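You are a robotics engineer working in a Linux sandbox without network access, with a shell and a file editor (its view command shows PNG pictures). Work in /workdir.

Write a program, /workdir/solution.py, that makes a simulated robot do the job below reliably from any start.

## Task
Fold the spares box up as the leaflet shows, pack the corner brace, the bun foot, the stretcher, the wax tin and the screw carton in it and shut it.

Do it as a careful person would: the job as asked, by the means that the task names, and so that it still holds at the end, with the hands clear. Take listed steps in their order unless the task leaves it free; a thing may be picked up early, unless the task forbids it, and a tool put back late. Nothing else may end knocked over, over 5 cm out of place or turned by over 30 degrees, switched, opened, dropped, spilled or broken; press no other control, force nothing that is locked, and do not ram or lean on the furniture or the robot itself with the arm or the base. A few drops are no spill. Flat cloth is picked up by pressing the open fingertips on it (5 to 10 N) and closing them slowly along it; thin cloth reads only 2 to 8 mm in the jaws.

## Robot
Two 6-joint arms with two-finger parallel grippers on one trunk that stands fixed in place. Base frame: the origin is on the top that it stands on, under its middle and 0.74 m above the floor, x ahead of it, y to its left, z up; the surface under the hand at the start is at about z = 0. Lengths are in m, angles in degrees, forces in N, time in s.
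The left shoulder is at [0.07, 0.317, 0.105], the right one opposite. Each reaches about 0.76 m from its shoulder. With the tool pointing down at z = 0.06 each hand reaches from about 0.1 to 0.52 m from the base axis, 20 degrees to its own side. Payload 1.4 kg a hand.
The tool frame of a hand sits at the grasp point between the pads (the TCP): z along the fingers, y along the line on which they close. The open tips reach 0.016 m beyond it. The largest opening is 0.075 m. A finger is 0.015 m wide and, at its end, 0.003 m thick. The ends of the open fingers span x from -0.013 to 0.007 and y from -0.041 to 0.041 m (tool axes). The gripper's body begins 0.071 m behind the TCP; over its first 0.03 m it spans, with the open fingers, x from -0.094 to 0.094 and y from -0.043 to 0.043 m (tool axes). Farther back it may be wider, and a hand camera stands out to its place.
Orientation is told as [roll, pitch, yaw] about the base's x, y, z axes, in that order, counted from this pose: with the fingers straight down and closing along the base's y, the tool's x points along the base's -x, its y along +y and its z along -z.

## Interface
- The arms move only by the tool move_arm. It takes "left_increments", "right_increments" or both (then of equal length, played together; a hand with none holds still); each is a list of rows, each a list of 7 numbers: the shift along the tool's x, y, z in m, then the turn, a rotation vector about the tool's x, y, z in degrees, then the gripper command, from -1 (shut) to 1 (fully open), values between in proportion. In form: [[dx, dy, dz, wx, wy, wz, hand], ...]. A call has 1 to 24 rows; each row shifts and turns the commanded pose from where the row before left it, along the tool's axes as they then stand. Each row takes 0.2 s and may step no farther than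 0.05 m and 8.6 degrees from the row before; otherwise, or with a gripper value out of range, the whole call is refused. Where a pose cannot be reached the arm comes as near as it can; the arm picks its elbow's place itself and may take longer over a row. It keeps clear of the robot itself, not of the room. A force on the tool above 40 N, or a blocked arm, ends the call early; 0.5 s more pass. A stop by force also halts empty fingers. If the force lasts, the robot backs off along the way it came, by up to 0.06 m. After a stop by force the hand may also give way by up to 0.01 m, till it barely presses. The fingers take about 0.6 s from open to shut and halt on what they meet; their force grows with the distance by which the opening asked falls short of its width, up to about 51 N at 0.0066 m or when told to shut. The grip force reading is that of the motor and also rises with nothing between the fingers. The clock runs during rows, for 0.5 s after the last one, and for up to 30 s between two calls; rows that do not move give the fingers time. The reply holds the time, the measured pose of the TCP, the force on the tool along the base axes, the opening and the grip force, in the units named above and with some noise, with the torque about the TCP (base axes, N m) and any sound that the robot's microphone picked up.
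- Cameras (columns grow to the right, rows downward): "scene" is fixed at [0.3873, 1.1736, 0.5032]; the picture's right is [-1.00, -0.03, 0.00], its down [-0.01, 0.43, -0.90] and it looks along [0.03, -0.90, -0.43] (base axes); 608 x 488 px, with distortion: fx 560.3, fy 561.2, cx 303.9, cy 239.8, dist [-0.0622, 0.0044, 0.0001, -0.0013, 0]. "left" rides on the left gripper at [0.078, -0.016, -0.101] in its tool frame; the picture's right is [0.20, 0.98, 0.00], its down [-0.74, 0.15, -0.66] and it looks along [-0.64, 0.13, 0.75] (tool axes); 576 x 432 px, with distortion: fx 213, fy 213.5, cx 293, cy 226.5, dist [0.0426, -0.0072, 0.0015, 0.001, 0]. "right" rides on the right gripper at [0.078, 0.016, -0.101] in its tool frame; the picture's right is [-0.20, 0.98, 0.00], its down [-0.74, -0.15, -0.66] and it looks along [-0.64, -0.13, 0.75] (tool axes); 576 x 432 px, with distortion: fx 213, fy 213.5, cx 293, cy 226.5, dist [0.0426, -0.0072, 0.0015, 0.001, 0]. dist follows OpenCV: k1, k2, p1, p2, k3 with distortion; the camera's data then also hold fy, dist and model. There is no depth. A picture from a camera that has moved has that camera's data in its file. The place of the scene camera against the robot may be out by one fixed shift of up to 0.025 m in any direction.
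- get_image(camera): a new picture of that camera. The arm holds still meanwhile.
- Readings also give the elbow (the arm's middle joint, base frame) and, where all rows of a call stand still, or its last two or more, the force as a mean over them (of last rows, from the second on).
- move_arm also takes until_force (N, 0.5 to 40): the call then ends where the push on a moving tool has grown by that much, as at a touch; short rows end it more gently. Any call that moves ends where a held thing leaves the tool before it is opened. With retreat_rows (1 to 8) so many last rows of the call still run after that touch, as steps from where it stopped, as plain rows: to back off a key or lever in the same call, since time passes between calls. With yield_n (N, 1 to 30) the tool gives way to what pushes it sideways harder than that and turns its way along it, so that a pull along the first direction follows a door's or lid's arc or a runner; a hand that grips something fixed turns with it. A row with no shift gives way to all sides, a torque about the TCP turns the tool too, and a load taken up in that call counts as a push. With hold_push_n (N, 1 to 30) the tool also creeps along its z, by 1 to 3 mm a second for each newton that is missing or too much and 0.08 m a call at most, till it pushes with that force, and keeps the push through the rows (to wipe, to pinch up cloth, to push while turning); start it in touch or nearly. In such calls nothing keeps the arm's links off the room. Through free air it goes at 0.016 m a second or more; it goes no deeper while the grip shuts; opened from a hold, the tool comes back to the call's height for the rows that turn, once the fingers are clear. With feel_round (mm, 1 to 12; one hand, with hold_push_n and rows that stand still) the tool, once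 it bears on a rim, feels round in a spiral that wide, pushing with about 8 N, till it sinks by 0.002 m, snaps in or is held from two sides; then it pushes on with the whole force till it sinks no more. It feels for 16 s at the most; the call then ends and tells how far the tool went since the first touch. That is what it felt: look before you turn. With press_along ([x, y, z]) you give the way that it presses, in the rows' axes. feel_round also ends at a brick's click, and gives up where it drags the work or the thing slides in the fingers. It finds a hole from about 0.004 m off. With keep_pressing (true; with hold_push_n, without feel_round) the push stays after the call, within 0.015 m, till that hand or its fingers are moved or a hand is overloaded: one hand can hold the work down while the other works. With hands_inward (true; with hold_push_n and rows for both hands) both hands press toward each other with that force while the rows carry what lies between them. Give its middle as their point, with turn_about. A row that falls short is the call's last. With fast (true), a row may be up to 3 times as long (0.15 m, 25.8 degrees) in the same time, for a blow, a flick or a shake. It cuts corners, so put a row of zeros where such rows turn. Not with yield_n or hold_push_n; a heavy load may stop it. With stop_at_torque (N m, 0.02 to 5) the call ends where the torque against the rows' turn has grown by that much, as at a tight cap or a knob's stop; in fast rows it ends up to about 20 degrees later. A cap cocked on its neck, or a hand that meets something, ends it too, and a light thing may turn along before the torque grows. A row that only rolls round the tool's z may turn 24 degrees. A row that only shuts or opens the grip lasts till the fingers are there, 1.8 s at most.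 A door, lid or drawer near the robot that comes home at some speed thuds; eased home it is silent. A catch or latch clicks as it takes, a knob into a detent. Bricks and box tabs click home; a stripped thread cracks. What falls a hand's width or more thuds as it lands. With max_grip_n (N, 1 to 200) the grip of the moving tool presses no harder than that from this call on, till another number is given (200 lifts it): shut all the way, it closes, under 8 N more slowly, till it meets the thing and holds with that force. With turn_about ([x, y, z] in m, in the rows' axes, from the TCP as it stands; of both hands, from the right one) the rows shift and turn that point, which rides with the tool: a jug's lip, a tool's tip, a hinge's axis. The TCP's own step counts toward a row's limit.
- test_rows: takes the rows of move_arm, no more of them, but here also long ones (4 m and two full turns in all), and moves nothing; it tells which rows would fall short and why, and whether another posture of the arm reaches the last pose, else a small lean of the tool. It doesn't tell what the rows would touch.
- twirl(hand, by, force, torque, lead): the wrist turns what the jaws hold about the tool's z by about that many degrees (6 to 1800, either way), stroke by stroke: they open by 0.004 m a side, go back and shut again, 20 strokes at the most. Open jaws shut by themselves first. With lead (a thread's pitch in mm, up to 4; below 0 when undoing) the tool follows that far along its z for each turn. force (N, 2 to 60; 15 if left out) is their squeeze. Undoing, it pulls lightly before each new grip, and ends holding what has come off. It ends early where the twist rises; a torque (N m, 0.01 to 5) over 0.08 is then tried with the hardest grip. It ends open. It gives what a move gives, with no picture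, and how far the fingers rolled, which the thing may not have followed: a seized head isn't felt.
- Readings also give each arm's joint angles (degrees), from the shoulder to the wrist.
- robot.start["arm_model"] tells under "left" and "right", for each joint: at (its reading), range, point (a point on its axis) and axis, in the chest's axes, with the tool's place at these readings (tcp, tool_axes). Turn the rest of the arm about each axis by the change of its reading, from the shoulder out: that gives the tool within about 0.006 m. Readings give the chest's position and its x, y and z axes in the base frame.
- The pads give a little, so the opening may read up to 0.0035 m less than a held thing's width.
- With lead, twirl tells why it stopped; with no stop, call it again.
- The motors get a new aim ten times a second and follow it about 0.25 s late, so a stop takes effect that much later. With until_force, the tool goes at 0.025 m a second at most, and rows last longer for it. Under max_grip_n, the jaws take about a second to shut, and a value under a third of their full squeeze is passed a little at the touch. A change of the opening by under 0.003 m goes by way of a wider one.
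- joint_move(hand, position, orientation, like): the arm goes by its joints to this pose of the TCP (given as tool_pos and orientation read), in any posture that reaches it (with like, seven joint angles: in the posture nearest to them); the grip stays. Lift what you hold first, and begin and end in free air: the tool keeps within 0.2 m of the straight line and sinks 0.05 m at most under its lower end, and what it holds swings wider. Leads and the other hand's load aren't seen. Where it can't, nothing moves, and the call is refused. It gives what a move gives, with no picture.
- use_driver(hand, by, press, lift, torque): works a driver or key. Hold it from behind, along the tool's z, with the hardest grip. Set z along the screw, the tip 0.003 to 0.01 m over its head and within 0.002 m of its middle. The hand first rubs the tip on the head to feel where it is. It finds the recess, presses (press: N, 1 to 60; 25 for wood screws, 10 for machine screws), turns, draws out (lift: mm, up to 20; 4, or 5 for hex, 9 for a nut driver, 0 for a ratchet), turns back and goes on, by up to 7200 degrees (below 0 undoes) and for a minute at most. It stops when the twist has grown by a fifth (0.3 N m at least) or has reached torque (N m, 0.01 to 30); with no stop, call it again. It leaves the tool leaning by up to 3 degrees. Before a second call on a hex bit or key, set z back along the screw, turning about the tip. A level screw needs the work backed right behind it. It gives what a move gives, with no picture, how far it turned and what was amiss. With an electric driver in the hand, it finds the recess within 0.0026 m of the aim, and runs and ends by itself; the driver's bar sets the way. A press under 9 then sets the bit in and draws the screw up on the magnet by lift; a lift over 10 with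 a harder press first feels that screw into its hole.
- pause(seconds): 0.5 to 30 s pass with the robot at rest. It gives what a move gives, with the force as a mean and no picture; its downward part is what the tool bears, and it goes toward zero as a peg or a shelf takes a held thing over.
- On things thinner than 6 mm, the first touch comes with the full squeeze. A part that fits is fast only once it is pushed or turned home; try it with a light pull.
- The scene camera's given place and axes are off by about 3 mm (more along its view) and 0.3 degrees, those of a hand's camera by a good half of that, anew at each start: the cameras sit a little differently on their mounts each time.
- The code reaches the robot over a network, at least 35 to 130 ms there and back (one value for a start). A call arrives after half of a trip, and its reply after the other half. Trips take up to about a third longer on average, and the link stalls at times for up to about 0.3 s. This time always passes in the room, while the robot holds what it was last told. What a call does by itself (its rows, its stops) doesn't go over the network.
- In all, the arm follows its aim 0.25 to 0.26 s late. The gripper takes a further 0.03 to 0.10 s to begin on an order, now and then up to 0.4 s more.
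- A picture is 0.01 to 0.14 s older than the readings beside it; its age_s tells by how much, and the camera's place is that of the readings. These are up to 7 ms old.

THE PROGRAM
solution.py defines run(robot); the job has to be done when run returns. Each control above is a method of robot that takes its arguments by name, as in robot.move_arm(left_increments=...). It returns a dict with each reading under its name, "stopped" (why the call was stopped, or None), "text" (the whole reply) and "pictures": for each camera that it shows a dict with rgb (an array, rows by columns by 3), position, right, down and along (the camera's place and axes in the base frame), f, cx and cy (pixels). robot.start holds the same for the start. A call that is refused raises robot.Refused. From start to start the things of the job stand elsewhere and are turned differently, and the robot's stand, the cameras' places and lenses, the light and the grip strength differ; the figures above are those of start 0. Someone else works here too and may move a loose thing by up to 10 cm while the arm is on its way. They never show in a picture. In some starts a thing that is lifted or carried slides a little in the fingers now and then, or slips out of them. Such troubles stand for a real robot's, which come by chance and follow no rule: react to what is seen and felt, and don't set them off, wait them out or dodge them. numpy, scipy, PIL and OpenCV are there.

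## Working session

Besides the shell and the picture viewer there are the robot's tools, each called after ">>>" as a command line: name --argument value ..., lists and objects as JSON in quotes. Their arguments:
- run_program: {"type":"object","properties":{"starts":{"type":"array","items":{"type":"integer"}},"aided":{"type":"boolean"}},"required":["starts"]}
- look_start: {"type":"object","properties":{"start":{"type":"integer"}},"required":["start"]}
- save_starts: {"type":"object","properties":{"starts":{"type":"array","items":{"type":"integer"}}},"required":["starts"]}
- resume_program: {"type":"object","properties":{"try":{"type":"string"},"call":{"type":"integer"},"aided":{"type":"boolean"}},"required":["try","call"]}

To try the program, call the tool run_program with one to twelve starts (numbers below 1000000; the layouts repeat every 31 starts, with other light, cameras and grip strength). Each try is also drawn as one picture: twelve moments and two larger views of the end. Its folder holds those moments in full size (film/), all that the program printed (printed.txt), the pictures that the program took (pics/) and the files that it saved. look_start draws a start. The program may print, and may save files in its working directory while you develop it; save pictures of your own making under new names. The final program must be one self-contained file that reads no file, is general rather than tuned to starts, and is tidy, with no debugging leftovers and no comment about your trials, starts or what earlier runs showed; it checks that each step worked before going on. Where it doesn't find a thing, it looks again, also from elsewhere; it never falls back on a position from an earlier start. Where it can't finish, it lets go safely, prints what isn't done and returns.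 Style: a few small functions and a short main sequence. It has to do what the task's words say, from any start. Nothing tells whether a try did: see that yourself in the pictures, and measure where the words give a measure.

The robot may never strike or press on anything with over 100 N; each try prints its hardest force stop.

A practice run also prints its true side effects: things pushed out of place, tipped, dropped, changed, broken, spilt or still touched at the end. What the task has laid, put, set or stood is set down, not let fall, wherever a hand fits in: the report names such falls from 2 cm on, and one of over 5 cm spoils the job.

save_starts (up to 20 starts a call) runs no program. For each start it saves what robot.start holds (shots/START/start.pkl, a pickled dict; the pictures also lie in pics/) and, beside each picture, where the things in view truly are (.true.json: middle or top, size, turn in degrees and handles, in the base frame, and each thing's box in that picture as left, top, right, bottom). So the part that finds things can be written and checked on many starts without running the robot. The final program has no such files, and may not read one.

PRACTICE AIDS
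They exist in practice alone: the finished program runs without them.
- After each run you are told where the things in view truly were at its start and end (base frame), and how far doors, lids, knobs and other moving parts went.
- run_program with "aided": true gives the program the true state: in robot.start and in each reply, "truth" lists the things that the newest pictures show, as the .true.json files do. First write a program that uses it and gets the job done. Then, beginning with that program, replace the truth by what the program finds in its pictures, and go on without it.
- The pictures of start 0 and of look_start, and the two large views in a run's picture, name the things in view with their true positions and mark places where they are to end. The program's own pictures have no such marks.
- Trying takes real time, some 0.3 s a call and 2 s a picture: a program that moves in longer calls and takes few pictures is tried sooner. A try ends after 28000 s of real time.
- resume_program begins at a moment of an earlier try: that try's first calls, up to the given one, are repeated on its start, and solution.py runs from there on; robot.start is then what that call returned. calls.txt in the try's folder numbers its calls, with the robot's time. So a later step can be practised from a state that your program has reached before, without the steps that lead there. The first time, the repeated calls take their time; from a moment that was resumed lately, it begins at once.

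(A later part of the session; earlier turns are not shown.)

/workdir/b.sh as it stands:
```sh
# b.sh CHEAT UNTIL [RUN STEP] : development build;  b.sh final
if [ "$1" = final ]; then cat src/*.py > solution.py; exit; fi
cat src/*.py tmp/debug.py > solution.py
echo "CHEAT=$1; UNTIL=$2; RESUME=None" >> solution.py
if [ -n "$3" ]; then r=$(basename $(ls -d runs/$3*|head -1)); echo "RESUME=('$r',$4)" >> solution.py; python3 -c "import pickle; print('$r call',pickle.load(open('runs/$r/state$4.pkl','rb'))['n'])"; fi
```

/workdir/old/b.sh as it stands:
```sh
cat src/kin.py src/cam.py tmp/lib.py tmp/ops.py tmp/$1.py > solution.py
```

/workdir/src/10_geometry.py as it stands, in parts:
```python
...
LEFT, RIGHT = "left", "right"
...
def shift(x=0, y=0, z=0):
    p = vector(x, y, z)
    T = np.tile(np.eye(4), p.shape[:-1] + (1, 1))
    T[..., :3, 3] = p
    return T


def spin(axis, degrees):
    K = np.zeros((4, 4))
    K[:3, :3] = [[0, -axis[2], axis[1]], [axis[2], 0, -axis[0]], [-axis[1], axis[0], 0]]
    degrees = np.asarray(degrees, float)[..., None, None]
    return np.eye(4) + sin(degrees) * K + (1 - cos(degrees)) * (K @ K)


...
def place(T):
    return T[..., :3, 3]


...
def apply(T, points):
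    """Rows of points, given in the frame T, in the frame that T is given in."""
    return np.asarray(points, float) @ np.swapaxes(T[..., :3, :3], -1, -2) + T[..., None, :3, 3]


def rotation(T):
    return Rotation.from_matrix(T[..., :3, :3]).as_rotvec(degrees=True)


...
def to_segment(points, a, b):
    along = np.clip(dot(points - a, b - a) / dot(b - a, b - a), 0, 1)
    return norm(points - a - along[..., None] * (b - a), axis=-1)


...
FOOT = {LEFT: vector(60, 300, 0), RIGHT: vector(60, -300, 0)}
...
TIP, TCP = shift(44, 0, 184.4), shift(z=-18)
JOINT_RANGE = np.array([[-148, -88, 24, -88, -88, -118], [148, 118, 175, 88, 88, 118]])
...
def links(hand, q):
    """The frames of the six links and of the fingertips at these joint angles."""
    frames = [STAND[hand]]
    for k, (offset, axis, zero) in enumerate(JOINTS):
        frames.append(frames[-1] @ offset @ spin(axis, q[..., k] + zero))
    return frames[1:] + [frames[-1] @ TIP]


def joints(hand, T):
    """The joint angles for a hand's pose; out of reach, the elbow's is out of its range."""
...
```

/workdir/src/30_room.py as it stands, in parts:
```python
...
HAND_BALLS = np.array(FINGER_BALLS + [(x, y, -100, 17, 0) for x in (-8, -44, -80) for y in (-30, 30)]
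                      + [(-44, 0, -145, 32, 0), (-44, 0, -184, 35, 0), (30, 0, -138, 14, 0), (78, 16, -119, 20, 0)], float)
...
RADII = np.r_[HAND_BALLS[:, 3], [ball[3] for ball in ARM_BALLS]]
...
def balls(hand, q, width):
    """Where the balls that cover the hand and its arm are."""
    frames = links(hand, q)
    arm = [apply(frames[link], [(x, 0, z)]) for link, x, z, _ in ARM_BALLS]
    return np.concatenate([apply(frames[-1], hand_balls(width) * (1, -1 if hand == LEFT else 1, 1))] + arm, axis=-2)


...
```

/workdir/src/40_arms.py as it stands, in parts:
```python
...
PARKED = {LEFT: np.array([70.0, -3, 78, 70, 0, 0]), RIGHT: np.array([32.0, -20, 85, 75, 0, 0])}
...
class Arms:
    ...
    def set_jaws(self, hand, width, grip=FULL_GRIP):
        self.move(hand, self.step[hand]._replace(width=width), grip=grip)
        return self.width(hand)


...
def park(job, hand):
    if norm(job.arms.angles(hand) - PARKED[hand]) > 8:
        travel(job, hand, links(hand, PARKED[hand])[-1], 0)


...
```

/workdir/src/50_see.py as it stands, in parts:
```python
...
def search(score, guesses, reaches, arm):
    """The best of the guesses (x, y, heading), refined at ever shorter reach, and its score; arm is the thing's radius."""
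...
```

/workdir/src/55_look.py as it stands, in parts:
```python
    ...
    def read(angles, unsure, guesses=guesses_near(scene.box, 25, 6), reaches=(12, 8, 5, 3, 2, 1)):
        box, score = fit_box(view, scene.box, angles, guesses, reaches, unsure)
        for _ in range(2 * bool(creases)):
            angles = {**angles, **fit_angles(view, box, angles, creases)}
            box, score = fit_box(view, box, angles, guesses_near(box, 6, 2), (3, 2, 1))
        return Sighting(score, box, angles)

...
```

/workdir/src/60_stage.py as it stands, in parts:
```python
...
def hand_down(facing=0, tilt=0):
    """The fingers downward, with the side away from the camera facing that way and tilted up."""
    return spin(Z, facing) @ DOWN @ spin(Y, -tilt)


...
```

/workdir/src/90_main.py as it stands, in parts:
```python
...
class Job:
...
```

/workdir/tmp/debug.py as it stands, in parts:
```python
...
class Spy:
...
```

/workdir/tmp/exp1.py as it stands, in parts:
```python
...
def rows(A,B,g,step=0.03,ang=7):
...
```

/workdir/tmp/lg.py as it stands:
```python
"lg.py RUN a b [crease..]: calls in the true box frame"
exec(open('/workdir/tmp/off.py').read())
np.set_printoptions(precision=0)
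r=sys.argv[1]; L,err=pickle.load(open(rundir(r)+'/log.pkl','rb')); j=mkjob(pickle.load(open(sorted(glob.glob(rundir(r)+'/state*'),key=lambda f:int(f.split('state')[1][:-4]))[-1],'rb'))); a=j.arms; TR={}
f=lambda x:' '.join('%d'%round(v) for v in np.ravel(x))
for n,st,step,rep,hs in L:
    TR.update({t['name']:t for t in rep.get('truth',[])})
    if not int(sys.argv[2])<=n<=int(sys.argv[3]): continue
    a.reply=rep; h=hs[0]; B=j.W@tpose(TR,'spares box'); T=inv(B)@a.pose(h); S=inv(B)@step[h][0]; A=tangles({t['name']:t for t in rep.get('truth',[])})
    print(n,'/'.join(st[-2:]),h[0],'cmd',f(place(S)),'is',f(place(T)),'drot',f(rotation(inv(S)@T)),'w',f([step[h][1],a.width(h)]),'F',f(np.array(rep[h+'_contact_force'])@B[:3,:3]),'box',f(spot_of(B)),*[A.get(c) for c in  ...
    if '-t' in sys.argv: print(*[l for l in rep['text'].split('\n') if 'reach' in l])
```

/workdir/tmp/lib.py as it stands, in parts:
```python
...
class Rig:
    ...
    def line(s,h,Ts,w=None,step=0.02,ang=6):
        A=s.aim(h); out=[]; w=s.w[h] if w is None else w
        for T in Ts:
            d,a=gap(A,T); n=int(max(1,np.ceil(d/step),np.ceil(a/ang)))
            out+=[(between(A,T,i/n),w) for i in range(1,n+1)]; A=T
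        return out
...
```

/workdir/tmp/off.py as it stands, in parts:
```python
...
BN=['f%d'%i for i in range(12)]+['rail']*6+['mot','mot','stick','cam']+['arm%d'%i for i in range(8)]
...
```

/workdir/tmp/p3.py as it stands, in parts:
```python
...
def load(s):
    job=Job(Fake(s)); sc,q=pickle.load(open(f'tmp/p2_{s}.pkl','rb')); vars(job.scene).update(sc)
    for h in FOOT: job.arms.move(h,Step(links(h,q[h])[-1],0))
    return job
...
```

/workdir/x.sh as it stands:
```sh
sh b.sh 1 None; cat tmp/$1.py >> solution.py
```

```bash
cd /workdir && python3 tmp/lg.py 95.15 322 386 -q | cut -c1-200 | sed 's/box [0-9 -]*q/q/' | grep -v "look_at\|park" ; python3 tmp/lg.py 95.16 410 416 -q | sed 's/box [0-9 -]*q/q/'; python3 tmp/lg.py 95.2 368 400 -q | sed 's/box [0-9 -]*q/q/'| grep -v "look_at\|park"
```

```text
326 take_hold/travel r cmd 223 -482 72 is 224 -482 72 drot 0 0 0 w 64 64 F 0 0 2 q 58 -12 127 80 1 -56
327 take_hold/travel r cmd 223 -482 72 is 223 -482 72 drot 0 0 0 w 64 64 F 1 0 1 q 58 -12 126 80 1 -56
329 carry_spare/take_hold r cmd 227 -497 11 is 227 -496 19 drot 0 0 0 w 64 64 F 0 0 1 q 58 -11 139 67 1 -56
330 let_go l cmd -378 95 254 is -379 95 254 drot 0 0 0 w 0 0 F 1 -1 -2 q 70 -2 77 70 0 0
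331 let_go r cmd 227 -496 19 is 227 -496 19 drot 0 0 0 w 64 64 F 1 0 0 q 58 -11 139 67 1 -56
332 let_go/set_jaws r cmd 227 -496 19 is 227 -494 18 drot 0 0 0 w 75 75 F 0 2 1 q 58 -11 139 67 1 -56
333 let_go r cmd 224 -481 77 is 224 -480 76 drot 0 0 0 w 75 75 F 0 0 -1 q 58 -12 125 81 1 -56
340 take_hold/travel r cmd 210 -478 68 is 207 -477 67 drot 0 0 0 w 64 64 F -1 1 0 q 72 2 122 81 -6 -42
342 carry_spare/take_hold r cmd 229 -497 13 is 225 -495 22 drot 0 0 0 w 64 64 F 0 0 0 q 70 1 134 70 -7 -44
343 let_go l cmd -377 93 254 is -377 93 253 drot 0 0 0 w 0 0 F 0 0 -1 q 70 -3 79 70 -1 0
344 let_go r cmd 225 -495 22 is 225 -495 22 drot 0 0 0 w 64 64 F -1 1 0 q 70 1 134 70 -7 -44
345 let_go/set_jaws r cmd 225 -495 22 is 225 -492 22 drot 0 0 0 w 75 75 F 1 1 1 q 70 2 134 70 -8 -44
346 let_go r cmd 206 -476 76 is 207 -475 75 drot 0 0 0 w 75 75 F 1 -1 0 q 72 2 121 83 -7 -43
353 take_hold/travel r cmd 238 -487 72 is 237 -466 83 drot 3 -2 3 w 64 64 F 1 1 0 q 38 -18 125 79 13 -71
354 take_hold/travel r cmd 238 -487 72 is 238 -485 72 drot 0 0 0 w 64 64 F 2 1 0 q 38 -19 129 80 12 -74
356 carry_spare/take_hold r cmd 225 -496 11 is 227 -495 17 drot 0 0 0 w 64 64 F 1 0 1 q 43 -20 142 66 12 -70
357 let_go l cmd -377 92 255 is -377 92 256 drot 0 0 0 w 0 0 F 0 0 0 q 70 -3 78 70 -1 0
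358 let_go r cmd 227 -495 17 is 227 -495 16 drot 0 0 0 w 64 64 F 0 1 2 q 43 -19 142 66 12 -70
359 let_go/set_jaws r cmd 227 -495 17 is 226 -495 16 drot 0 0 0 w 75 75 F 0 0 0 q 43 -19 142 66 12 -70
360 let_go r cmd 238 -486 75 is 235 -486 73 drot -1 0 0 w 75 75 F -1 0 0 q 39 -19 129 80 12 -74
367 take_hold/travel r cmd 231 -485 71 is 231 -482 71 drot 0 0 0 w 64 64 F 0 0 0 q 49 -16 128 79 6 -64
369 carry_spare/take_hold r cmd 227 -497 11 is 227 -496 17 drot 0 0 0 w 64 64 F 0 -1 1 q 51 -16 141 66 6 -62
370 let_go l cmd -379 94 256 is -379 94 257 drot 0 0 0 w 0 0 F 0 -1 0 q 70 -3 77 70 0 0
371 let_go r cmd 227 -496 17 is 227 -496 17 drot 0 0 0 w 64 64 F 1 1 -1 q 51 -16 141 66 6 -62
372 let_go/set_jaws r cmd 227 -496 17 is 228 -495 16 drot 0 0 0 w 75 75 F 1 1 -1 q 51 -16 141 66 6 -62
373 let_go r cmd 231 -484 75 is 227 -495 17 drot 0 0 0 w 75 75 F 1 1 -1 q 51 -16 140 66 6 -63
410 look_at/travel r cmd 205 -396 84 is 203 -399 84 drot 0 0 0 w 0 0 F 0 -1 0 q 38 -4 117 73 14 12
412 take_hold/travel r cmd 208 -443 63 is 209 -441 61 drot 0 0 0 w 75 75 F 0 1 0 q 51 -28 135 72 17 -84
414 carry_spare/take_hold r cmd 191 -445 3 is 194 -444 12 drot 0 0 0 w 75 75 F 0 0 1 q 58 -27 146 58 17 -78
415 let_go l cmd -388 80 256 is -388 78 256 drot 0 0 0 w 0 0 F 0 1 1 q 70 -4 78 71 0 0
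416 let_go r cmd 194 -444 12 is 194 -444 12 drot 0 0 0 w 75 75 F 1 1 1 q 58 -27 146 58 17 -78
372 take_hold/travel r cmd 245 -523 63 is 229 -508 304 drot -11 -69 -98 w 75 75 F 0 0 -2 q 43 -52 96 81 -2 -26
373 let_go l cmd -356 104 253 is -355 104 253 drot 0 0 0 w 0 0 F 0 0 -1 q 69 -3 78 70 0 -1
374 let_go r cmd 229 -508 305 is 227 -507 305 drot -1 0 -1 w 75 75 F 0 0 -1 q 41 -52 96 81 0 -28
381 take_hold/travel r cmd 262 -527 73 is 285 -522 93 drot 14 -2 10 w 75 75 F 1 0 1 q 1 -18 124 81 17 -65
382 take_hold/travel r cmd 262 -527 73 is 260 -527 72 drot 0 0 0 w 75 75 F 0 0 0 q 4 -10 126 85 21 -77
384 carry_spare/take_hold r cmd 232 -527 18 is 231 -527 18 drot 0 0 0 w 75 75 F 0 0 0 q 11 -11 139 70 24 -70
385 carry_spare/take_hold r cmd 232 -527 14 is 231 -526 13 drot 0 0 0 w 52 54 F 0 0 -1 q 11 -10 140 68 24 -70
386 take_hold/set_jaws r cmd 232 -527 14 is 230 -527 15 drot 0 0 0 w 0 0 F 0 0 0 q 11 -10 140 69 24 -69
387 let_go l cmd -357 104 254 is -357 103 254 drot 0 0 0 w 0 0 F -1 1 0 q 70 -3 78 70 0 0
388 let_go r cmd 230 -526 15 is 230 -527 15 drot 0 0 0 w 0 0 F 0 1 0 q 11 -10 140 69 24 -69
389 let_go/set_jaws r cmd 230 -526 15 is 230 -526 15 drot 0 0 0 w 20 20 F 0 0 -1 q 11 -10 140 69 24 -69
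390 let_go r cmd 259 -527 68 is 257 -527 66 drot 0 0 0 w 20 20 F -1 -1 -1 q 4 -9 127 83 21 -76
400 let_go l cmd -358 102 255 is -358 101 256 drot 0 0 0 w 0 0 F 0 0 0 q 70 -3 78 70 0 0
```

View /workdir/runs/095_start15/film.png

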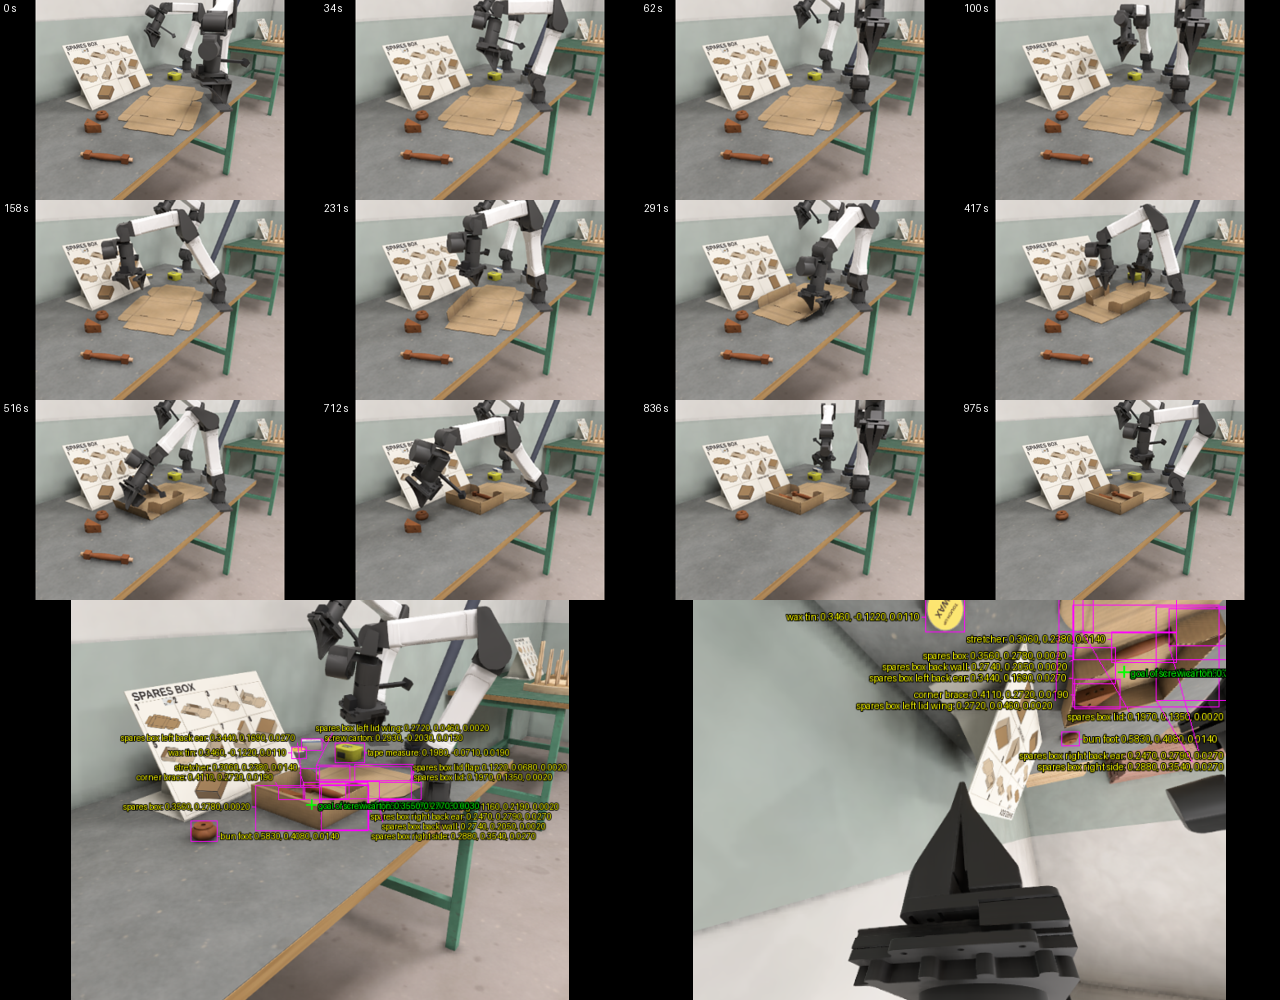

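```bash
cd /workdir && grep -l test_rows tmp/*.py runs/*/solution.py | head; grep -h -A3 "test_rows" runs/*/calls.txt | head -10 | cut -c1-300; ls tmp | tr '\n' ' '; cat tmp/plan.py tmp/fake.py
```

```text
runs/023_start0/solution.py
runs/076_start0/solution.py
5 8.9 s test_rows
6 8.9 s test_rows
7 9.0 s test_rows
8 9.0 s test_rows
9 9.1 s test_rows
10 9.1 s test_rows
11 9.2 s test_rows
12 9.2 s test_rows
13 9.3 s test_rows
14 9.3 s test_rows
a.png blank.png body.pkl body.py body2.py body3.py c1.py c2.py cache.py cal.py debug.py e.py e1.py ed.py exp1.py exp10.py exp11.py exp2.py exp3.py exp4.py exp5.py exp6.py exp7.py exp8.py exp9.py fake.py fit0.py fit1.py fit2.py geo.py grip.py held.py i1.py i2.py i3.py i4.py jumps.py k.py lay.py lay2.py layouts.pkl leaf.py lev.py lg.py lib.py log.pkl m0.png m1.png m2.png mk.py mont.py o1 o2 o2.txt off.py ops.py p0.txt p1.py p1.txt p2.py p2_14.pkl p2_2.pkl p3.py p3b.py plan.py prof sag.py selfc.py stops.py t.py t1.py v1.py v2.py v3.py v4.py v5.py v6.py v7.py v8.py v9.py w.py x1.py x2.py x3.py survey=None
exec(open('/workdir/tmp/fake.py').read())
class Eyes:
    def __init__(s,r): s.mount={LEFT:shift(78,-16,-119),RIGHT:shift(78,16,-119)}; s.views=[]
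    def picture(s,*a): pass
def survey(job):
    for h in FOOT: park(job,h)
STEPS[0]=('find',survey)
def check_box(job,h): pass
def look_again(job): pass
def check_spare(job,h,n): job.arms.robot.held=SOLIDS[n].size[1]/1000
def find_spare(job,n,h): job.arms.robot.held=.002; look_at(job,h,place(job.scene.places[n]),230)
def inspect(job,*n): look_at(job,LEFT,place(job.scene.box@folded(n[0],job.scene.angles)@PANELS[n[0]].crease) if n else place(job.scene.box))
_aim=Arms.aim; Arms.aim=lambda s,h,step:_aim(s,h,step._replace(load=np.zeros(6)))
def seat_tabs(job): pass
_shut=shut
def shut(job):
    job.arms.robot.held=.008
    try: _shut(job)
    except Snag as e:
        if 'stay shut' not in str(e): raise
STEPS[-1]=('shut',shut)
def wrap(n,f):
    g=globals()[n]
    def w(*a,**k): r=g(*a,**k); print(f(r,*a),end=' '); return r
    globals()[n]=w
wrap('carry_box',lambda r,j,s:f'CARRY{s}')
wrap('take_hold',lambda r,j,n,h,g:f'{n.split()[-1][:3]}:{h[0]}' +(f'(skew{g.skew} lean{g.lean})' if g.skew or g.lean else ''))
if '-v' in sys.argv: wrap('stage',lambda r,*a:r)
for s in eval(sys.argv[1]):
    t=time.time(); job=Job(Fake(s)); job.scene=true_scene(s); print(s,spot_of(job.scene.box),end=' ')
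    try:
        for k,st in enumerate(STEPS):
            if st[1] is pack and st[2] not in job.scene.places: continue
            print(f'|{k}',end=' ' ); job.tried=[]; st[1](job,*st[2:])
    except Snag as e: print('  *** FAIL',st[0],e,end='')
    print(f' [{job.arms.robot.calls}c {job.arms.robot.rows*.2:.0f}s cpu{time.time()-t:.0f}]',flush=True)
survey=None
# kinematic stand-in for planning tests
import glob,pickle,sys,time
for f in sorted(glob.glob('/workdir/src/*.py')): exec(compile(open(f).read(),f,'exec'))
np.set_printoptions(suppress=True,precision=0,linewidth=200)
LAY=pickle.load(open('/workdir/tmp/layouts.pkl','rb'))
def true_scene(s):
    T=LAY[s]; sc=Scene(); t=T['spares box']; sc.box=flat(*np.multiply(t['centre'][:2],1000),t['yaw']+180)
    for n in [*SOLIDS,'leaflet']:
        if n in T: sc.places[n]=flat(*np.multiply(T[n]['centre'][:2],1000),T[n]['yaw'])
    sc.places['leaflet']=sc.places['leaflet']@shift(0,-96)
    return sc
class Fake:
    def __init__(s,start):
        s.start=pickle.load(open(f'/workdir/shots/{start}/start.pkl','rb')); s.r=dict(s.start,text='',stopped=None); s.T=dict(Arms(s).command); s.rows=0; s.calls=0
    def move_arm(s,**k):
        s.calls+=1
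        for h in FOOT:
            for r in k.get(h+'_increments',[]):
                assert norm(r[:3])<.05 and norm(r[3:6])<8.6; s.rows+=1
                s.T[h]=s.T[h]@motion(np.multiply(r[:3],1000),r[3:6]); s.r[h+'_width']=max(s.held,(r[6]+1)*.0375)
            s.r[h+'_tool_pos']=place(s.T[h])/1000; s.r[h+'_orientation']=Rotation.from_matrix((s.T[h]@DOWN)[:3,:3]).as_euler('xyz',degrees=True)
        return dict(s.r,text='heard: click click')
    held=.002
BN=['f%d'%i for i in range(12)]+['rail']*6+['mot','mot','stick','cam']+['arm%d'%i for i in range(8)]
def why(job,hand,step,ign=('box','bench',*SPARES),other=None):
    q=joints(hand,step.pose); out={}
    for tag,qq in(('',q),('ff',q+give(hand,q,step.load))):
        c=balls(hand,qq,step.width); F=links(hand,qq); n=len(HAND_BALLS)
        l=3*np.minimum(qq-JOINT_RANGE[0],JOINT_RANGE[1]-qq); out[f'{tag}j{l.argmin()}']=l.min()
        D={'col':to_segment(c[:n],*apply(STAND[hand],[0*Z,105*Z]))-65-RADII[:n],'up':to_segment(c[:n],place(F[1]),place(F[2]))-52-RADII[:n],'mast':to_mast(as_read(hand,c))-RADII-6}
        if not tag:
            D['env']=job.scene.distance(c,ign)-RADII; D['tab']=c[:,2]-RADII+1000*(np.arange(len(c))<12)
            if other is not None: D['oth']=(norm(c[:,None]-other,axis=-1)-RADII[:,None]-RADII).min(1)-12
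        for k,d in D.items(): out[tag+k+':'+BN[d.argmin()]]=d.min()
        if not step.load.any(): break
    return ' '.join(f'{k}={v:.0f}' for k,v in sorted(out.items(),key=lambda kv:kv[1])[:2] if v<20)
```

```bash
cd /workdir && sed -n '/^CHEAT=/,$p' runs/076_start0/solution.py | head -40; cat tmp/body3.py | head -30; ls runs/076_start0
```

```text
exec(open('/workdir/tmp/off.py').read())
np.set_printoptions(precision=0)
OK,BAD=pickle.load(open('/workdir/tmp/body.pkl','rb'))
im=np.full((800,800,3),255,np.uint8)
def put(h,q,w,col,t):
    c=balls(h,q,w)[:22]
    for b in FOOT:
        r=(c-FOOT[b])*(1,1 if b==LEFT else -1,1)
        for p,R in zip(r,RADII):
            if norm(p[:2])<170 and p[2]-R<125: cv2.circle(im,(int(400+2*p[0]),int(400-2*p[1])),int(2*R),col,t)
for h,q,w in OK: put(h,q,w,(200,230,200),-1)
for h,q,w,d,n,ld in BAD: put(h,q,w,(255,0,0) if ld else (0,0,255),1)
for r in (50,100,150): cv2.circle(im,(400,400),2*r,(0,0,0),1)
s=cv2.imread('/workdir/shots/30/pics/000_scene.png') if glob.glob('/workdir/shots/30/pics/000_scene.png') else cv2.imread(glob.glob('/workdir/shots/30/pics/*scene.png')[0])
s=cv2.resize(s[230:400,200:608],None,fx=2,fy=2); cv2.imwrite('/workdir/tmp/a.png',np.vstack([im[250:],s[:,:800]]))
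calls.txt
film
film.png
pics
printed.txt
probe.pkl
solution.py
```

```bash
cd /workdir && tail -22 runs/076_start0/solution.py | cut -c1-260; python3 -c "
import pickle; P=pickle.load(open('runs/076_start0/probe.pkl','rb')); print(len(P)); print([str(x)[:900] for x in P[3]][-1])"
```

```text
    R=np.random.default_rng(0); B=on_bench(HOME); out=[]
    def poses(h,lo,hi,n=3000,F=B):
        p=place(F@shift(*R.uniform(lo,hi,(n,3)).T)); o=p-FOOT[h]
        T=shift(*p.T)@spin(Z,atan(o[:,1],o[:,0]))@spin(X,R.uniform(-25,25,n))@hand_down(0,R.uniform(-10,75,n))@spin(Z,R.uniform(-110,110,n))
        q=joints(h,T); ok=(np.minimum(q-JOINT_RANGE[0],JOINT_RANGE[1]-q).min(-1)>4); return T[ok],q[ok]
    def test(kind,tg):
        k={}
        for h in FOOT:
            last=a.command[h]; rows=[]
            for t in np.linspace(0,1,9)[1:]:
                T=links(h,PARKED[h]+(tg[h]-PARKED[h])*t)[-1]@TCP; c=inv(last)@T; last=T; rows.append([*(place(c)/1000),*rotation(c),-1])
            k[h+'_increments']=rows
        try: out.append((kind,tg,robot.test_rows(**k)['text']))
        except robot.Refused as e: pass
    _,ql=poses(LEFT,(-130,-200,0),(130,150,120)); _,qr=poses(RIGHT,(-100,-300,-40),(130,50,200)); ql=ql[own_room(LEFT,ql,0)>25]; qr=qr[(to_fixtures(balls(RIGHT,qr,0))-RADII).min(-1)>50]; n=min(len(ql),len(qr))
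    g=gap_between(balls(LEFT,ql[:n],0),balls(RIGHT,qr[:n],0))
    for i in np.where((g>-25)&(g<45))[0][:450]: test('arms',{LEFT:ql[i],RIGHT:qr[i]})
    _,q=poses(RIGHT,(20,-200,-50),(220,220,150),6000,shift()); g=(to_fixtures(balls(RIGHT,q,0))-RADII).min(-1); ok=(own_room(RIGHT,q,0)>25)&(gap_between(balls(RIGHT,q,0),balls(LEFT,PARKED[LEFT],0))>50)
    for i in np.where((g>-20)&(g<45)&ok)[0][:250]: test('mast',{LEFT:PARKED[LEFT],RIGHT:q[i]})
    _,q=poses(LEFT,(100,100,-60),(330,500,120),8000,shift()); g=own_room(LEFT,q,0)
    for i in np.where((g>-25)&(g<11))[0][:200]: test('own',{LEFT:q[i],RIGHT:PARKED[RIGHT]})
    pickle.dump(out,open('probe.pkl','wb')); print(len(out))
900
every row is in reach
```

```bash
cd /workdir && cat > tmp/x4.py <<'EOF'
def run(robot):
    global SPY,JOB
    SPY=Spy(robot); job=JOB=Job(SPY); a=job.arms; R=np.random.default_rng(int(abs(robot.start['right_tool_pos'][0])*1e4)); out=[]
    for h in FOOT: park(job,h)
    h=RIGHT; n=60000; N=20
    for w in (75,0):
        a.set_jaws(h,w)
        az=R.uniform(-20,20,n); r=R.uniform(50,200,n); z=R.uniform(0,1,n)**2*90
        T=shift(*FOOT[h])@spin(Z,az)@shift(r,0,z)@spin(X,R.uniform(-40,40,n))@hand_down(0,R.uniform(-45,35,n))@spin(Z,R.uniform(-130,130,n))
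        q=joints(h,T); T=T[np.minimum(q-JOINT_RANGE[0],JOINT_RANGE[1]-q).min(-1)>2]; q=joints(h,T)
        g=(to_segment(balls(h,q,w),FOOT[h],FOOT[h]+105*Z)-65-RADII)[:,:len(HAND_BALLS)].min(-1); T=T[(g>-35)&(g<-15)]; cnt=0
        for t in T:
            o=place(t@inv(TIP))-FOOT[h]; o[2]=0; o/=norm(o); path=shift(*(np.linspace(70,0,N)[:,None]*o).T)@t; Q=joints(h,path)
            if np.minimum(Q-JOINT_RANGE[0],JOINT_RANGE[1]-Q).min()<1: continue
            last=a.command[h]; rows=[]
            for P in [links(h,PARKED[h]+(Q[0]-PARKED[h])*s)[-1] for s in (.2,.4,.6,.8)]+list(path):
                c=inv(last)@P@TCP; last=P@TCP; rows.append([*(place(c)/1000),*rotation(c),w/37.5-1])
            try: out.append((w,Q,robot.test_rows(right_increments=rows)['text']))
            except robot.Refused as e: pass
            cnt+=1
            if cnt==(130 if w else 50): break
    pickle.dump(out,open('probe.pkl','wb')); print(len(out),out[0][2][:300])
EOF
sh x.sh x4
```

```text
(no output)
```

>>> run_program --starts '[0,1,2]' --aided true

```text
start 0: the program ran to its end; ended at 18 s after 184 calls; force stops 0; side effects: none; picture: runs/096_start0/film.png
truly, at the start (base frame, m): spares box middle [0.322, 0.347, 0.002], turned 147.0 degrees; corner brace middle [0.435, 0.632, 0.016], turned -178.0 degrees; spares box inside top [0.321, 0.346, 0.003], turned 147.0 degrees; bun foot middle [0.523, 0.565, 0.014], turned -6.0 degrees; stretcher middle [0.657, 0.497, 0.011], turned -155.0 degrees; wax tin middle [0.284, -0.018, 0.011], turned -149.0 degrees; screw carton middle [0.14, -0.204, 0.013], turned -78.0 degrees; spares box right front ear middle [0.275, 0.509, 0.002], turned to -0.0 degrees (shut 90.0, open 0.0); spares box right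 side middle [0.215, 0.417, 0.002], turned to 0.0 degrees (shut 90.0, open 0.0); spares box right back ear middle [0.156, 0.325, 0.002], turned to 0.0 degrees (shut 90.0, open 0.0); tape measure middle [0.198, -0.071, 0.019], turned -49.0 degrees; spares box front wall middle [0.382, 0.439, 0.002], turned to -0.0 degrees (shut 90.0, open 0.0); spares box wall top middle [0.397, 0.463, 0.002], turned to -0.0 degrees (shut 90.0, open 0.0); spares box inner wall middle [0.413, 0.487, 0.002], turned to -0.0 degrees (shut 90.0, open 0.0); spares box back wall middle [0.262, 0.255, 0.002], turned to -0.0 degrees (shut 90.0, open 0.0); spares box right lid wing middle [0.105, 0.229, 0.002], turned to 0.0 degrees (shut 90.0, open 0.0)
truly, at the end (base frame, m): spares box middle [0.322, 0.347, 0.002], turned 147.0 degrees; corner brace middle [0.435, 0.632, 0.016], turned -178.0 degrees; spares box inside top [0.321, 0.346, 0.003], turned 147.0 degrees; bun foot middle [0.523, 0.565, 0.014], turned -6.0 degrees; stretcher middle [0.657, 0.497, 0.011], turned -155.0 degrees; wax tin middle [0.284, -0.018, 0.011], turned -149.0 degrees; screw carton middle [0.14, -0.204, 0.013], turned -78.0 degrees; tape measure middle [0.198, -0.071, 0.019], turned -49.0 degrees; spares box right front ear middle [0.275, 0.509, 0.002], turned to -0.0 degrees (shut 90.0, open 0.0); spares box right side middle [0.215, 0.417, 0.002], turned to 0.0 degrees (shut 90.0, open 0.0); spares box wall top middle [0.397, 0.463, 0.002], turned to -0.0 degrees (shut 90.0, open 0.0); spares box inner wall middle [0.413, 0.487, 0.002], turned to -0.0 degrees (shut 90.0, open 0.0); spares box front wall middle [0.382, 0.439, 0.002], turned to -0.0 degrees (shut 90.0, open 0.0); spares box right back ear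 middle [0.156, 0.325, 0.002], turned to 0.0 degrees (shut 90.0, open 0.0); spares box left lid wing middle [0.3, 0.101, 0.002], turned to 0.0 degrees (shut 90.0, open 0.0); spares box lid flap middle [0.15, 0.084, 0.002], turned to 0.0 degrees (shut 90.0, open 0.0)
truly, parts that move: spares box right front ear turns from 90 (shut) to 0 (open) degrees: -0 at the start, -0 to -0 on the way, -0 at the end; spares box right side turns from 90 (shut) to 0 (open) degrees: 0 at the start, 0 to 0 on the way, 0 at the end; spares box right back ear turns from 90 (shut) to 0 (open) degrees: 0 at the start, 0 to 0 on the way, 0 at the end; spares box front wall turns from 90 (shut) to 0 (open) degrees: -0 at the start, -0 to -0 on the way, -0 at the end; spares box wall top turns from 90 (shut) to 0 (open) degrees: -0 at the start, -0 to -0 on the way, -0 at the end; spares box inner wall turns from 90 (shut) to 0 (open) degrees: -0 at the start, -0 to -0 on the way, -0 at the end; spares box back wall turns from 90 (shut) to 0 (open) degrees: -0 at the start, -0 to -0 on the way, -0 at the end; spares box right lid wing turns from 90 (shut) to 0 (open) degrees: 0 at the start, 0 to 0 on the way, 0 at the end
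180 right hand would fall short: row 18, 19, 20, 21, 22, 23, 24 (row 18: the arm would meet the robot's body; short by 0.005 m and 0.0 degrees; no clear posture reaches the last pose from here; it does with the tool turned by [-16.0, 26.0, -1.0] degrees about the base axes)

start 1: the program ran to its end; ended at 19 s after 184 calls; force stops 0; side effects: none; picture: runs/096_start1/film.png
truly, at the start (base frame, m): spares box middle [0.278, 0.327, 0.002], turned 148.0 degrees; corner brace middle [0.437, 0.622, 0.016], turned 50.0 degrees; spares box inside top [0.277, 0.325, 0.003], turned 148.0 degrees; bun foot middle [0.481, 0.524, 0.014], turned 106.0 degrees; stretcher middle [0.557, 0.408, 0.011], turned -148.0 degrees; wax tin middle [0.256, -0.221, 0.011], turned 52.0 degrees; screw carton middle [0.245, -0.042, 0.013], turned -158.0 degrees; spares box right front ear middle [0.229, 0.487, 0.002], turned to -0.0 degrees (shut 90.0, open 0.0); spares box right side middle [0.171, 0.394, 0.002], turned to 0.0 degrees (shut 90.0, open 0.0); spares box inner wall middle [0.367, 0.468, 0.002], turned to -0.0 degrees (shut 90.0, open 0.0); spares box wall top middle [0.352, 0.444, 0.002], turned to -0.0 degrees (shut 90.0, open 0.0); tape measure middle [0.128, -0.141, 0.019], turned -49.0 degrees; spares box front wall middle [0.337, 0.42, 0.002], turned to -0.0 degrees (shut 90.0, open 0.0); spares box right back ear middle [0.113, 0.302, 0.002], turned to 0.0 degrees (shut 90.0, open 0.0); spares box left lid wing middle [0.261, 0.08, 0.002], turned to 0.0 degrees (shut 90.0, open 0.0); spares box left front ear middle [0.444, 0.352, 0.002], turned to -0.0 degrees (shut 90.0, open 0.0)
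truly, at the end (base frame, m): spares box middle [0.278, 0.327, 0.002], turned 148.0 degrees; corner brace middle [0.437, 0.622, 0.016], turned 50.0 degrees; spares box inside top [0.277, 0.325, 0.003], turned 148.0 degrees; bun foot middle [0.481, 0.524, 0.014], turned 106.0 degrees; stretcher middle [0.557, 0.408, 0.011], turned -148.0 degrees; wax tin middle [0.256, -0.221, 0.011], turned 52.0 degrees; screw carton middle [0.245, -0.042, 0.013], turned -158.0 degrees; spares box right front ear middle [0.229, 0.487, 0.002], turned to -0.0 degrees (shut 90.0, open 0.0); tape measure middle [0.128, -0.141, 0.019], turned -49.0 degrees; spares box right side middle [0.171, 0.394, 0.002], turned to 0.0 degrees (shut 90.0, open 0.0); spares box inner wall middle [0.367, 0.468, 0.002], turned to -0.0 degrees (shut 90.0, open 0.0); spares box wall top middle [0.352, 0.444, 0.002], turned to -0.0 degrees (shut 90.0, open 0.0); spares box front wall middle [0.337, 0.42, 0.002], turned to -0.0 degrees (shut 90.0, open 0.0); spares box left lid wing middle [0.261, 0.08, 0.002], turned to 0.0 degrees (shut 90.0, open 0.0); leaflet middle [0.514, 0.064, 0.133], turned -137.0 degrees; spares box right back ear middle [0.113, 0.302, 0.002], turned to 0.0 degrees (shut 90.0, open 0.0)
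truly, parts that move: spares box right front ear turns from 90 (shut) to 0 (open) degrees: -0 at the start, -0 to -0 on the way, -0 at the end; spares box right side turns from 90 (shut) to 0 (open) degrees: 0 at the start, 0 to 0 on the way, 0 at the end; spares box inner wall turns from 90 (shut) to 0 (open) degrees: -0 at the start, -0 to -0 on the way, -0 at the end; spares box wall top turns from 90 (shut) to 0 (open) degrees: -0 at the start, -0 to -0 on the way, -0 at the end; spares box front wall turns from 90 (shut) to 0 (open) degrees: -0 at the start, -0 to -0 on the way, -0 at the end; spares box right back ear turns from 90 (shut) to 0 (open) degrees: 0 at the start, 0 to 0 on the way, 0 at the end; spares box left lid wing turns from 90 (shut) to 0 (open) degrees: 0 at the start, 0 to 0 on the way, 0 at the end; spares box left front ear turns from 90 (shut) to 0 (open) degrees: -0 at the start, -0 to -0 on the way, -0 at the end
180 right hand would fall short: row 11, 12, 13, 14, 15, 16, 17, 18, 19, 20, 21, 22, 23, 24 (row 11: the arm would meet the robot's body; short by 0.006 m and 0.0 degrees; no clear posture reaches the last pose from here)

start 2: the program ran to its end; ended at 22 s after 184 calls; force stops 0; side effects: none; picture: runs/096_start2/film.png
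truly, at the start (base frame, m): spares box middle [0.241, 0.352, 0.002], turned 149.0 degrees; corner brace middle [0.465, 0.417, 0.016], turned 24.0 degrees; spares box inside top [0.24, 0.35, 0.003], turned 149.0 degrees; bun foot middle [0.589, 0.301, 0.014], turned -143.0 degrees; stretcher middle [0.613, 0.521, 0.011], turned -128.0 degrees; screw carton middle [0.274, -0.327, 0.013], turned 33.0 degrees; spares box right front ear middle [0.188, 0.511, 0.002], turned to -0.0 degrees (shut 90.0, open 0.0); spares box right side middle [0.132, 0.417, 0.002], turned to 0.0 degrees (shut 90.0, open 0.0); spares box front wall middle [0.297, 0.446, 0.002], turned to -0.0 degrees (shut 90.0, open 0.0); spares box wall top middle [0.312, 0.471, 0.002], turned to -0.0 degrees (shut 90.0, open 0.0); spares box inner wall middle [0.326, 0.495, 0.002], turned to -0.0 degrees (shut 90.0, open 0.0); tape measure middle [0.128, -0.141, 0.019], turned -49.0 degrees; spares box right back ear middle [0.076, 0.322, 0.002], turned to 0.0 degrees (shut 90.0, open 0.0); leaflet middle [0.417, -0.012, 0.133], turned -150.0 degrees; spares box back wall middle [0.185, 0.257, 0.002], turned to -0.0 degrees (shut 90.0, open 0.0); spares box left front ear middle [0.407, 0.381, 0.002], turned to -0.0 degrees (shut 90.0, open 0.0)
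truly, at the end (base frame, m): spares box middle [0.241, 0.352, 0.002], turned 149.0 degrees; corner brace middle [0.465, 0.417, 0.016], turned 24.0 degrees; spares box inside top [0.24, 0.35, 0.003], turned 149.0 degrees; bun foot middle [0.589, 0.301, 0.014], turned -143.0 degrees; stretcher middle [0.613, 0.521, 0.011], turned -128.0 degrees; spares box right front ear middle [0.188, 0.511, 0.002], turned to -0.0 degrees (shut 90.0, open 0.0); leaflet middle [0.417, -0.012, 0.133], turned -150.0 degrees; tape measure middle [0.128, -0.141, 0.019], turned -49.0 degrees; spares box inner wall middle [0.326, 0.495, 0.002], turned to -0.0 degrees (shut 90.0, open 0.0); spares box right side middle [0.132, 0.417, 0.002], turned to 0.0 degrees (shut 90.0, open 0.0); spares box wall top middle [0.312, 0.471, 0.002], turned to -0.0 degrees (shut 90.0, open 0.0); spares box front wall middle [0.297, 0.446, 0.002], turned to -0.0 degrees (shut 90.0, open 0.0); spares box right back ear middle [0.076, 0.322, 0.002], turned to 0.0 degrees (shut 90.0, open 0.0); spares box left lid wing middle [0.231, 0.105, 0.002], turned to 0.0 degrees (shut 90.0, open 0.0); spares box left front ear middle [0.407, 0.381, 0.002], turned to -0.0 degrees (shut 90.0, open 0.0); spares box lid flap middle [0.081, 0.081, 0.002], turned to 0.0 degrees (shut 90.0, open 0.0)
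truly, parts that move: spares box right front ear turns from 90 (shut) to 0 (open) degrees: -0 at the start, -0 to -0 on the way, -0 at the end; spares box right side turns from 90 (shut) to 0 (open) degrees: 0 at the start, 0 to 0 on the way, 0 at the end; spares box front wall turns from 90 (shut) to 0 (open) degrees: -0 at the start, -0 to -0 on the way, -0 at the end; spares box wall top turns from 90 (shut) to 0 (open) degrees: -0 at the start, -0 to -0 on the way, -0 at the end; spares box inner wall turns from 90 (shut) to 0 (open) degrees: -0 at the start, -0 to -0 on the way, -0 at the end; spares box right back ear turns from 90 (shut) to 0 (open) degrees: 0 at the start, 0 to 0 on the way, 0 at the end; spares box back wall turns from 90 (shut) to 0 (open) degrees: -0 at the start, -0 to -0 on the way, -0 at the end; spares box left front ear turns from 90 (shut) to 0 (open) degrees: -0 at the start, -0 to -0 on the way, -0 at the end
180 right hand would fall short: row 19, 20, 21, 22, 23, 24 (row 19: the arm would meet the robot's body; short by 0.004 m and 0.0 degrees; no clear posture reaches the last pose from here; it does with the tool turned by [-14.0, 5.0, -2.0] degrees about the base axes)
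```

```bash
cd /workdir && cat > tmp/body4.py <<'EOF'
exec(open('/workdir/tmp/off.py').read())
np.set_printoptions(precision=1)
from scipy.optimize import least_squares
B=[];OK=[];c={}
for f in glob.glob('/workdir/runs/096_*/probe.pkl'):
    for w,Q,t in pickle.load(open(f,'rb')):
        m=re.search(r"\(row (\d+): ([^;]*); short by ([\d.]+) m and ([\d.]+)",t)
        if not m: OK.append((w,Q[-1])); continue
        c[m[2][:20]]=c.get(m[2][:20],0)+1; k=int(m[1])-5
        if 'body' in m[2] and k>1 and float(m[4])<1:
            x=k-float(m[3])*1000/(70/19); B.append((w,np.array([np.interp(x,np.arange(20),Q[:,j]) for j in range(6)])))
print(c,len(B),len(OK)); pickle.dump((B,OK),open('/workdir/tmp/body4.pkl','wb'))
W=np.array([b[0] for b in B]); Q=np.array([b[1] for b in B]); h=RIGHT
C=balls(h,Q,W)[:,:22]; L0=links(h,Q)[0]; g=to_segment(C,FOOT[h],FOOT[h]+105*Z)-65-RADII[:22]; g[:,21]-=30
k=g.argmin(1)
for j in np.unique(k):
    for w in (0,75):
        s=(k==j)&(W==w)
        if s.sum(): print(BN[j],HAND_BALLS[j,:4],w,s.sum(),np.percentile(g[s,j],[0,10,50,90,100]))
im=np.full((700,1200,3),255,np.uint8)
for i in range(len(Q)):
    p=apply(inv(L0[i]),C[i])[k[i]]; col=(0,0,255) if k[i]<12 else (0,160,0) if k[i]<18 else (255,0,0); r=norm(p[:2])-RADII[k[i]]
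    cv2.circle(im,(int(4*r),int(400-3*p[2])),2,col,-1); u=p[:2]*r/norm(p[:2]); cv2.circle(im,(int(650+4*u[0]),int(350-4*u[1])),2,col,-1)
cv2.line(im,(260,0),(260,700),0); cv2.circle(im,(650,350),260,0); cv2.line(im,(0,400),(600,400),0)
cv2.imwrite('/workdir/tmp/a.png',im)
EOF
python3 tmp/body4.py
```

```text
{'the arm would meet t': 526} 466 14
f0 [ 0.  1. -4.  4.] 75 36 [-25.3 -20.2  -7.3   0.9   9.4]
f2 [  0.   6. -35.   7.] 75 1 [2.9 2.9 2.9 2.9 2.9]
f3 [-25.   6. -35.   7.] 0 1 [-2. -2. -2. -2. -2.]
f3 [-25.   6. -35.   7.] 75 3 [-7.5 -5.7  1.4 22.9 28.3]
f4 [ -3.  11. -62.  11.] 75 21 [-7.8 -0.7  6.1 11.9 31.7]
f5 [-48.  11. -62.  11.] 75 6 [-0.3  0.1  2.6 19.6 29.3]
f6 [ 0. -1. -4.  4.] 0 3 [-14.7 -13.3  -7.8  -2.3  -0.9]
f6 [ 0. -1. -4.  4.] 75 32 [-24.5 -21.2 -14.2  -2.3   4.6]
f7 [ -5.  -3. -18.   6.] 75 1 [-6.5 -6.5 -6.5 -6.5 -6.5]
f8 [  0.  -6. -35.   7.] 0 1 [-4.1 -4.1 -4.1 -4.1 -4.1]
f8 [  0.  -6. -35.   7.] 75 6 [-2.5 -1.6  0.7  4.8  7.4]
f9 [-25.  -6. -35.   7.] 75 2 [-11.1 -10.4  -7.6  -4.9  -4.2]
f10 [ -3. -11. -62.  11.] 75 24 [-3.6 -0.9  2.7 10.6 13.1]
f11 [-48. -11. -62.  11.] 75 11 [-3.2 -2.4  2.6 11.4 17.2]
rail [  -8.  -30. -100.   17.] 0 21 [-5.7 -5.3 -0.1  3.3  4.5]
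rail [  -8.  -30. -100.   17.] 75 3 [-6.3 -6.1 -5.1 -4.8 -4.7]
rail [  -8.   30. -100.   17.] 0 8 [-10.8  -7.7  -4.9  -2.6  -2.4]
rail [  -8.   30. -100.   17.] 75 2 [-9.3 -8.4 -4.5 -0.6  0.3]
rail [ -44.  -30. -100.   17.] 0 1 [-6.5 -6.5 -6.5 -6.5 -6.5]
rail [ -44.  -30. -100.   17.] 75 1 [14.7 14.7 14.7 14.7 14.7]
rail [ -44.   30. -100.   17.] 0 5 [-5.2 -4.7 -2.3 -0.3  0.6]
rail [ -44.   30. -100.   17.] 75 2 [3.6 3.6 3.6 3.6 3.7]
rail [ -80.  -30. -100.   17.] 0 1 [-4.3 -4.3 -4.3 -4.3 -4.3]
rail [ -80.  -30. -100.   17.] 75 1 [6.9 6.9 6.9 6.9 6.9]
mot [ -44.    0. -145.   32.] 0 1 [-2.2 -2.2 -2.2 -2.2 -2.2]
mot [ -44.    0. -184.   35.] 0 1 [-5.6 -5.6 -5.6 -5.6 -5.6]
mot [ -44.    0. -184.   35.] 75 2 [-3.2 -3.1 -2.6 -2.1 -2. ]
cam [  78.   16. -119.   20.] 0 87 [-48.  -41.7 -28.  -10.4  10.9]
cam [  78.   16. -119.   20.] 75 182 [-48.1 -39.8 -25.   -8.4  10.6]
```

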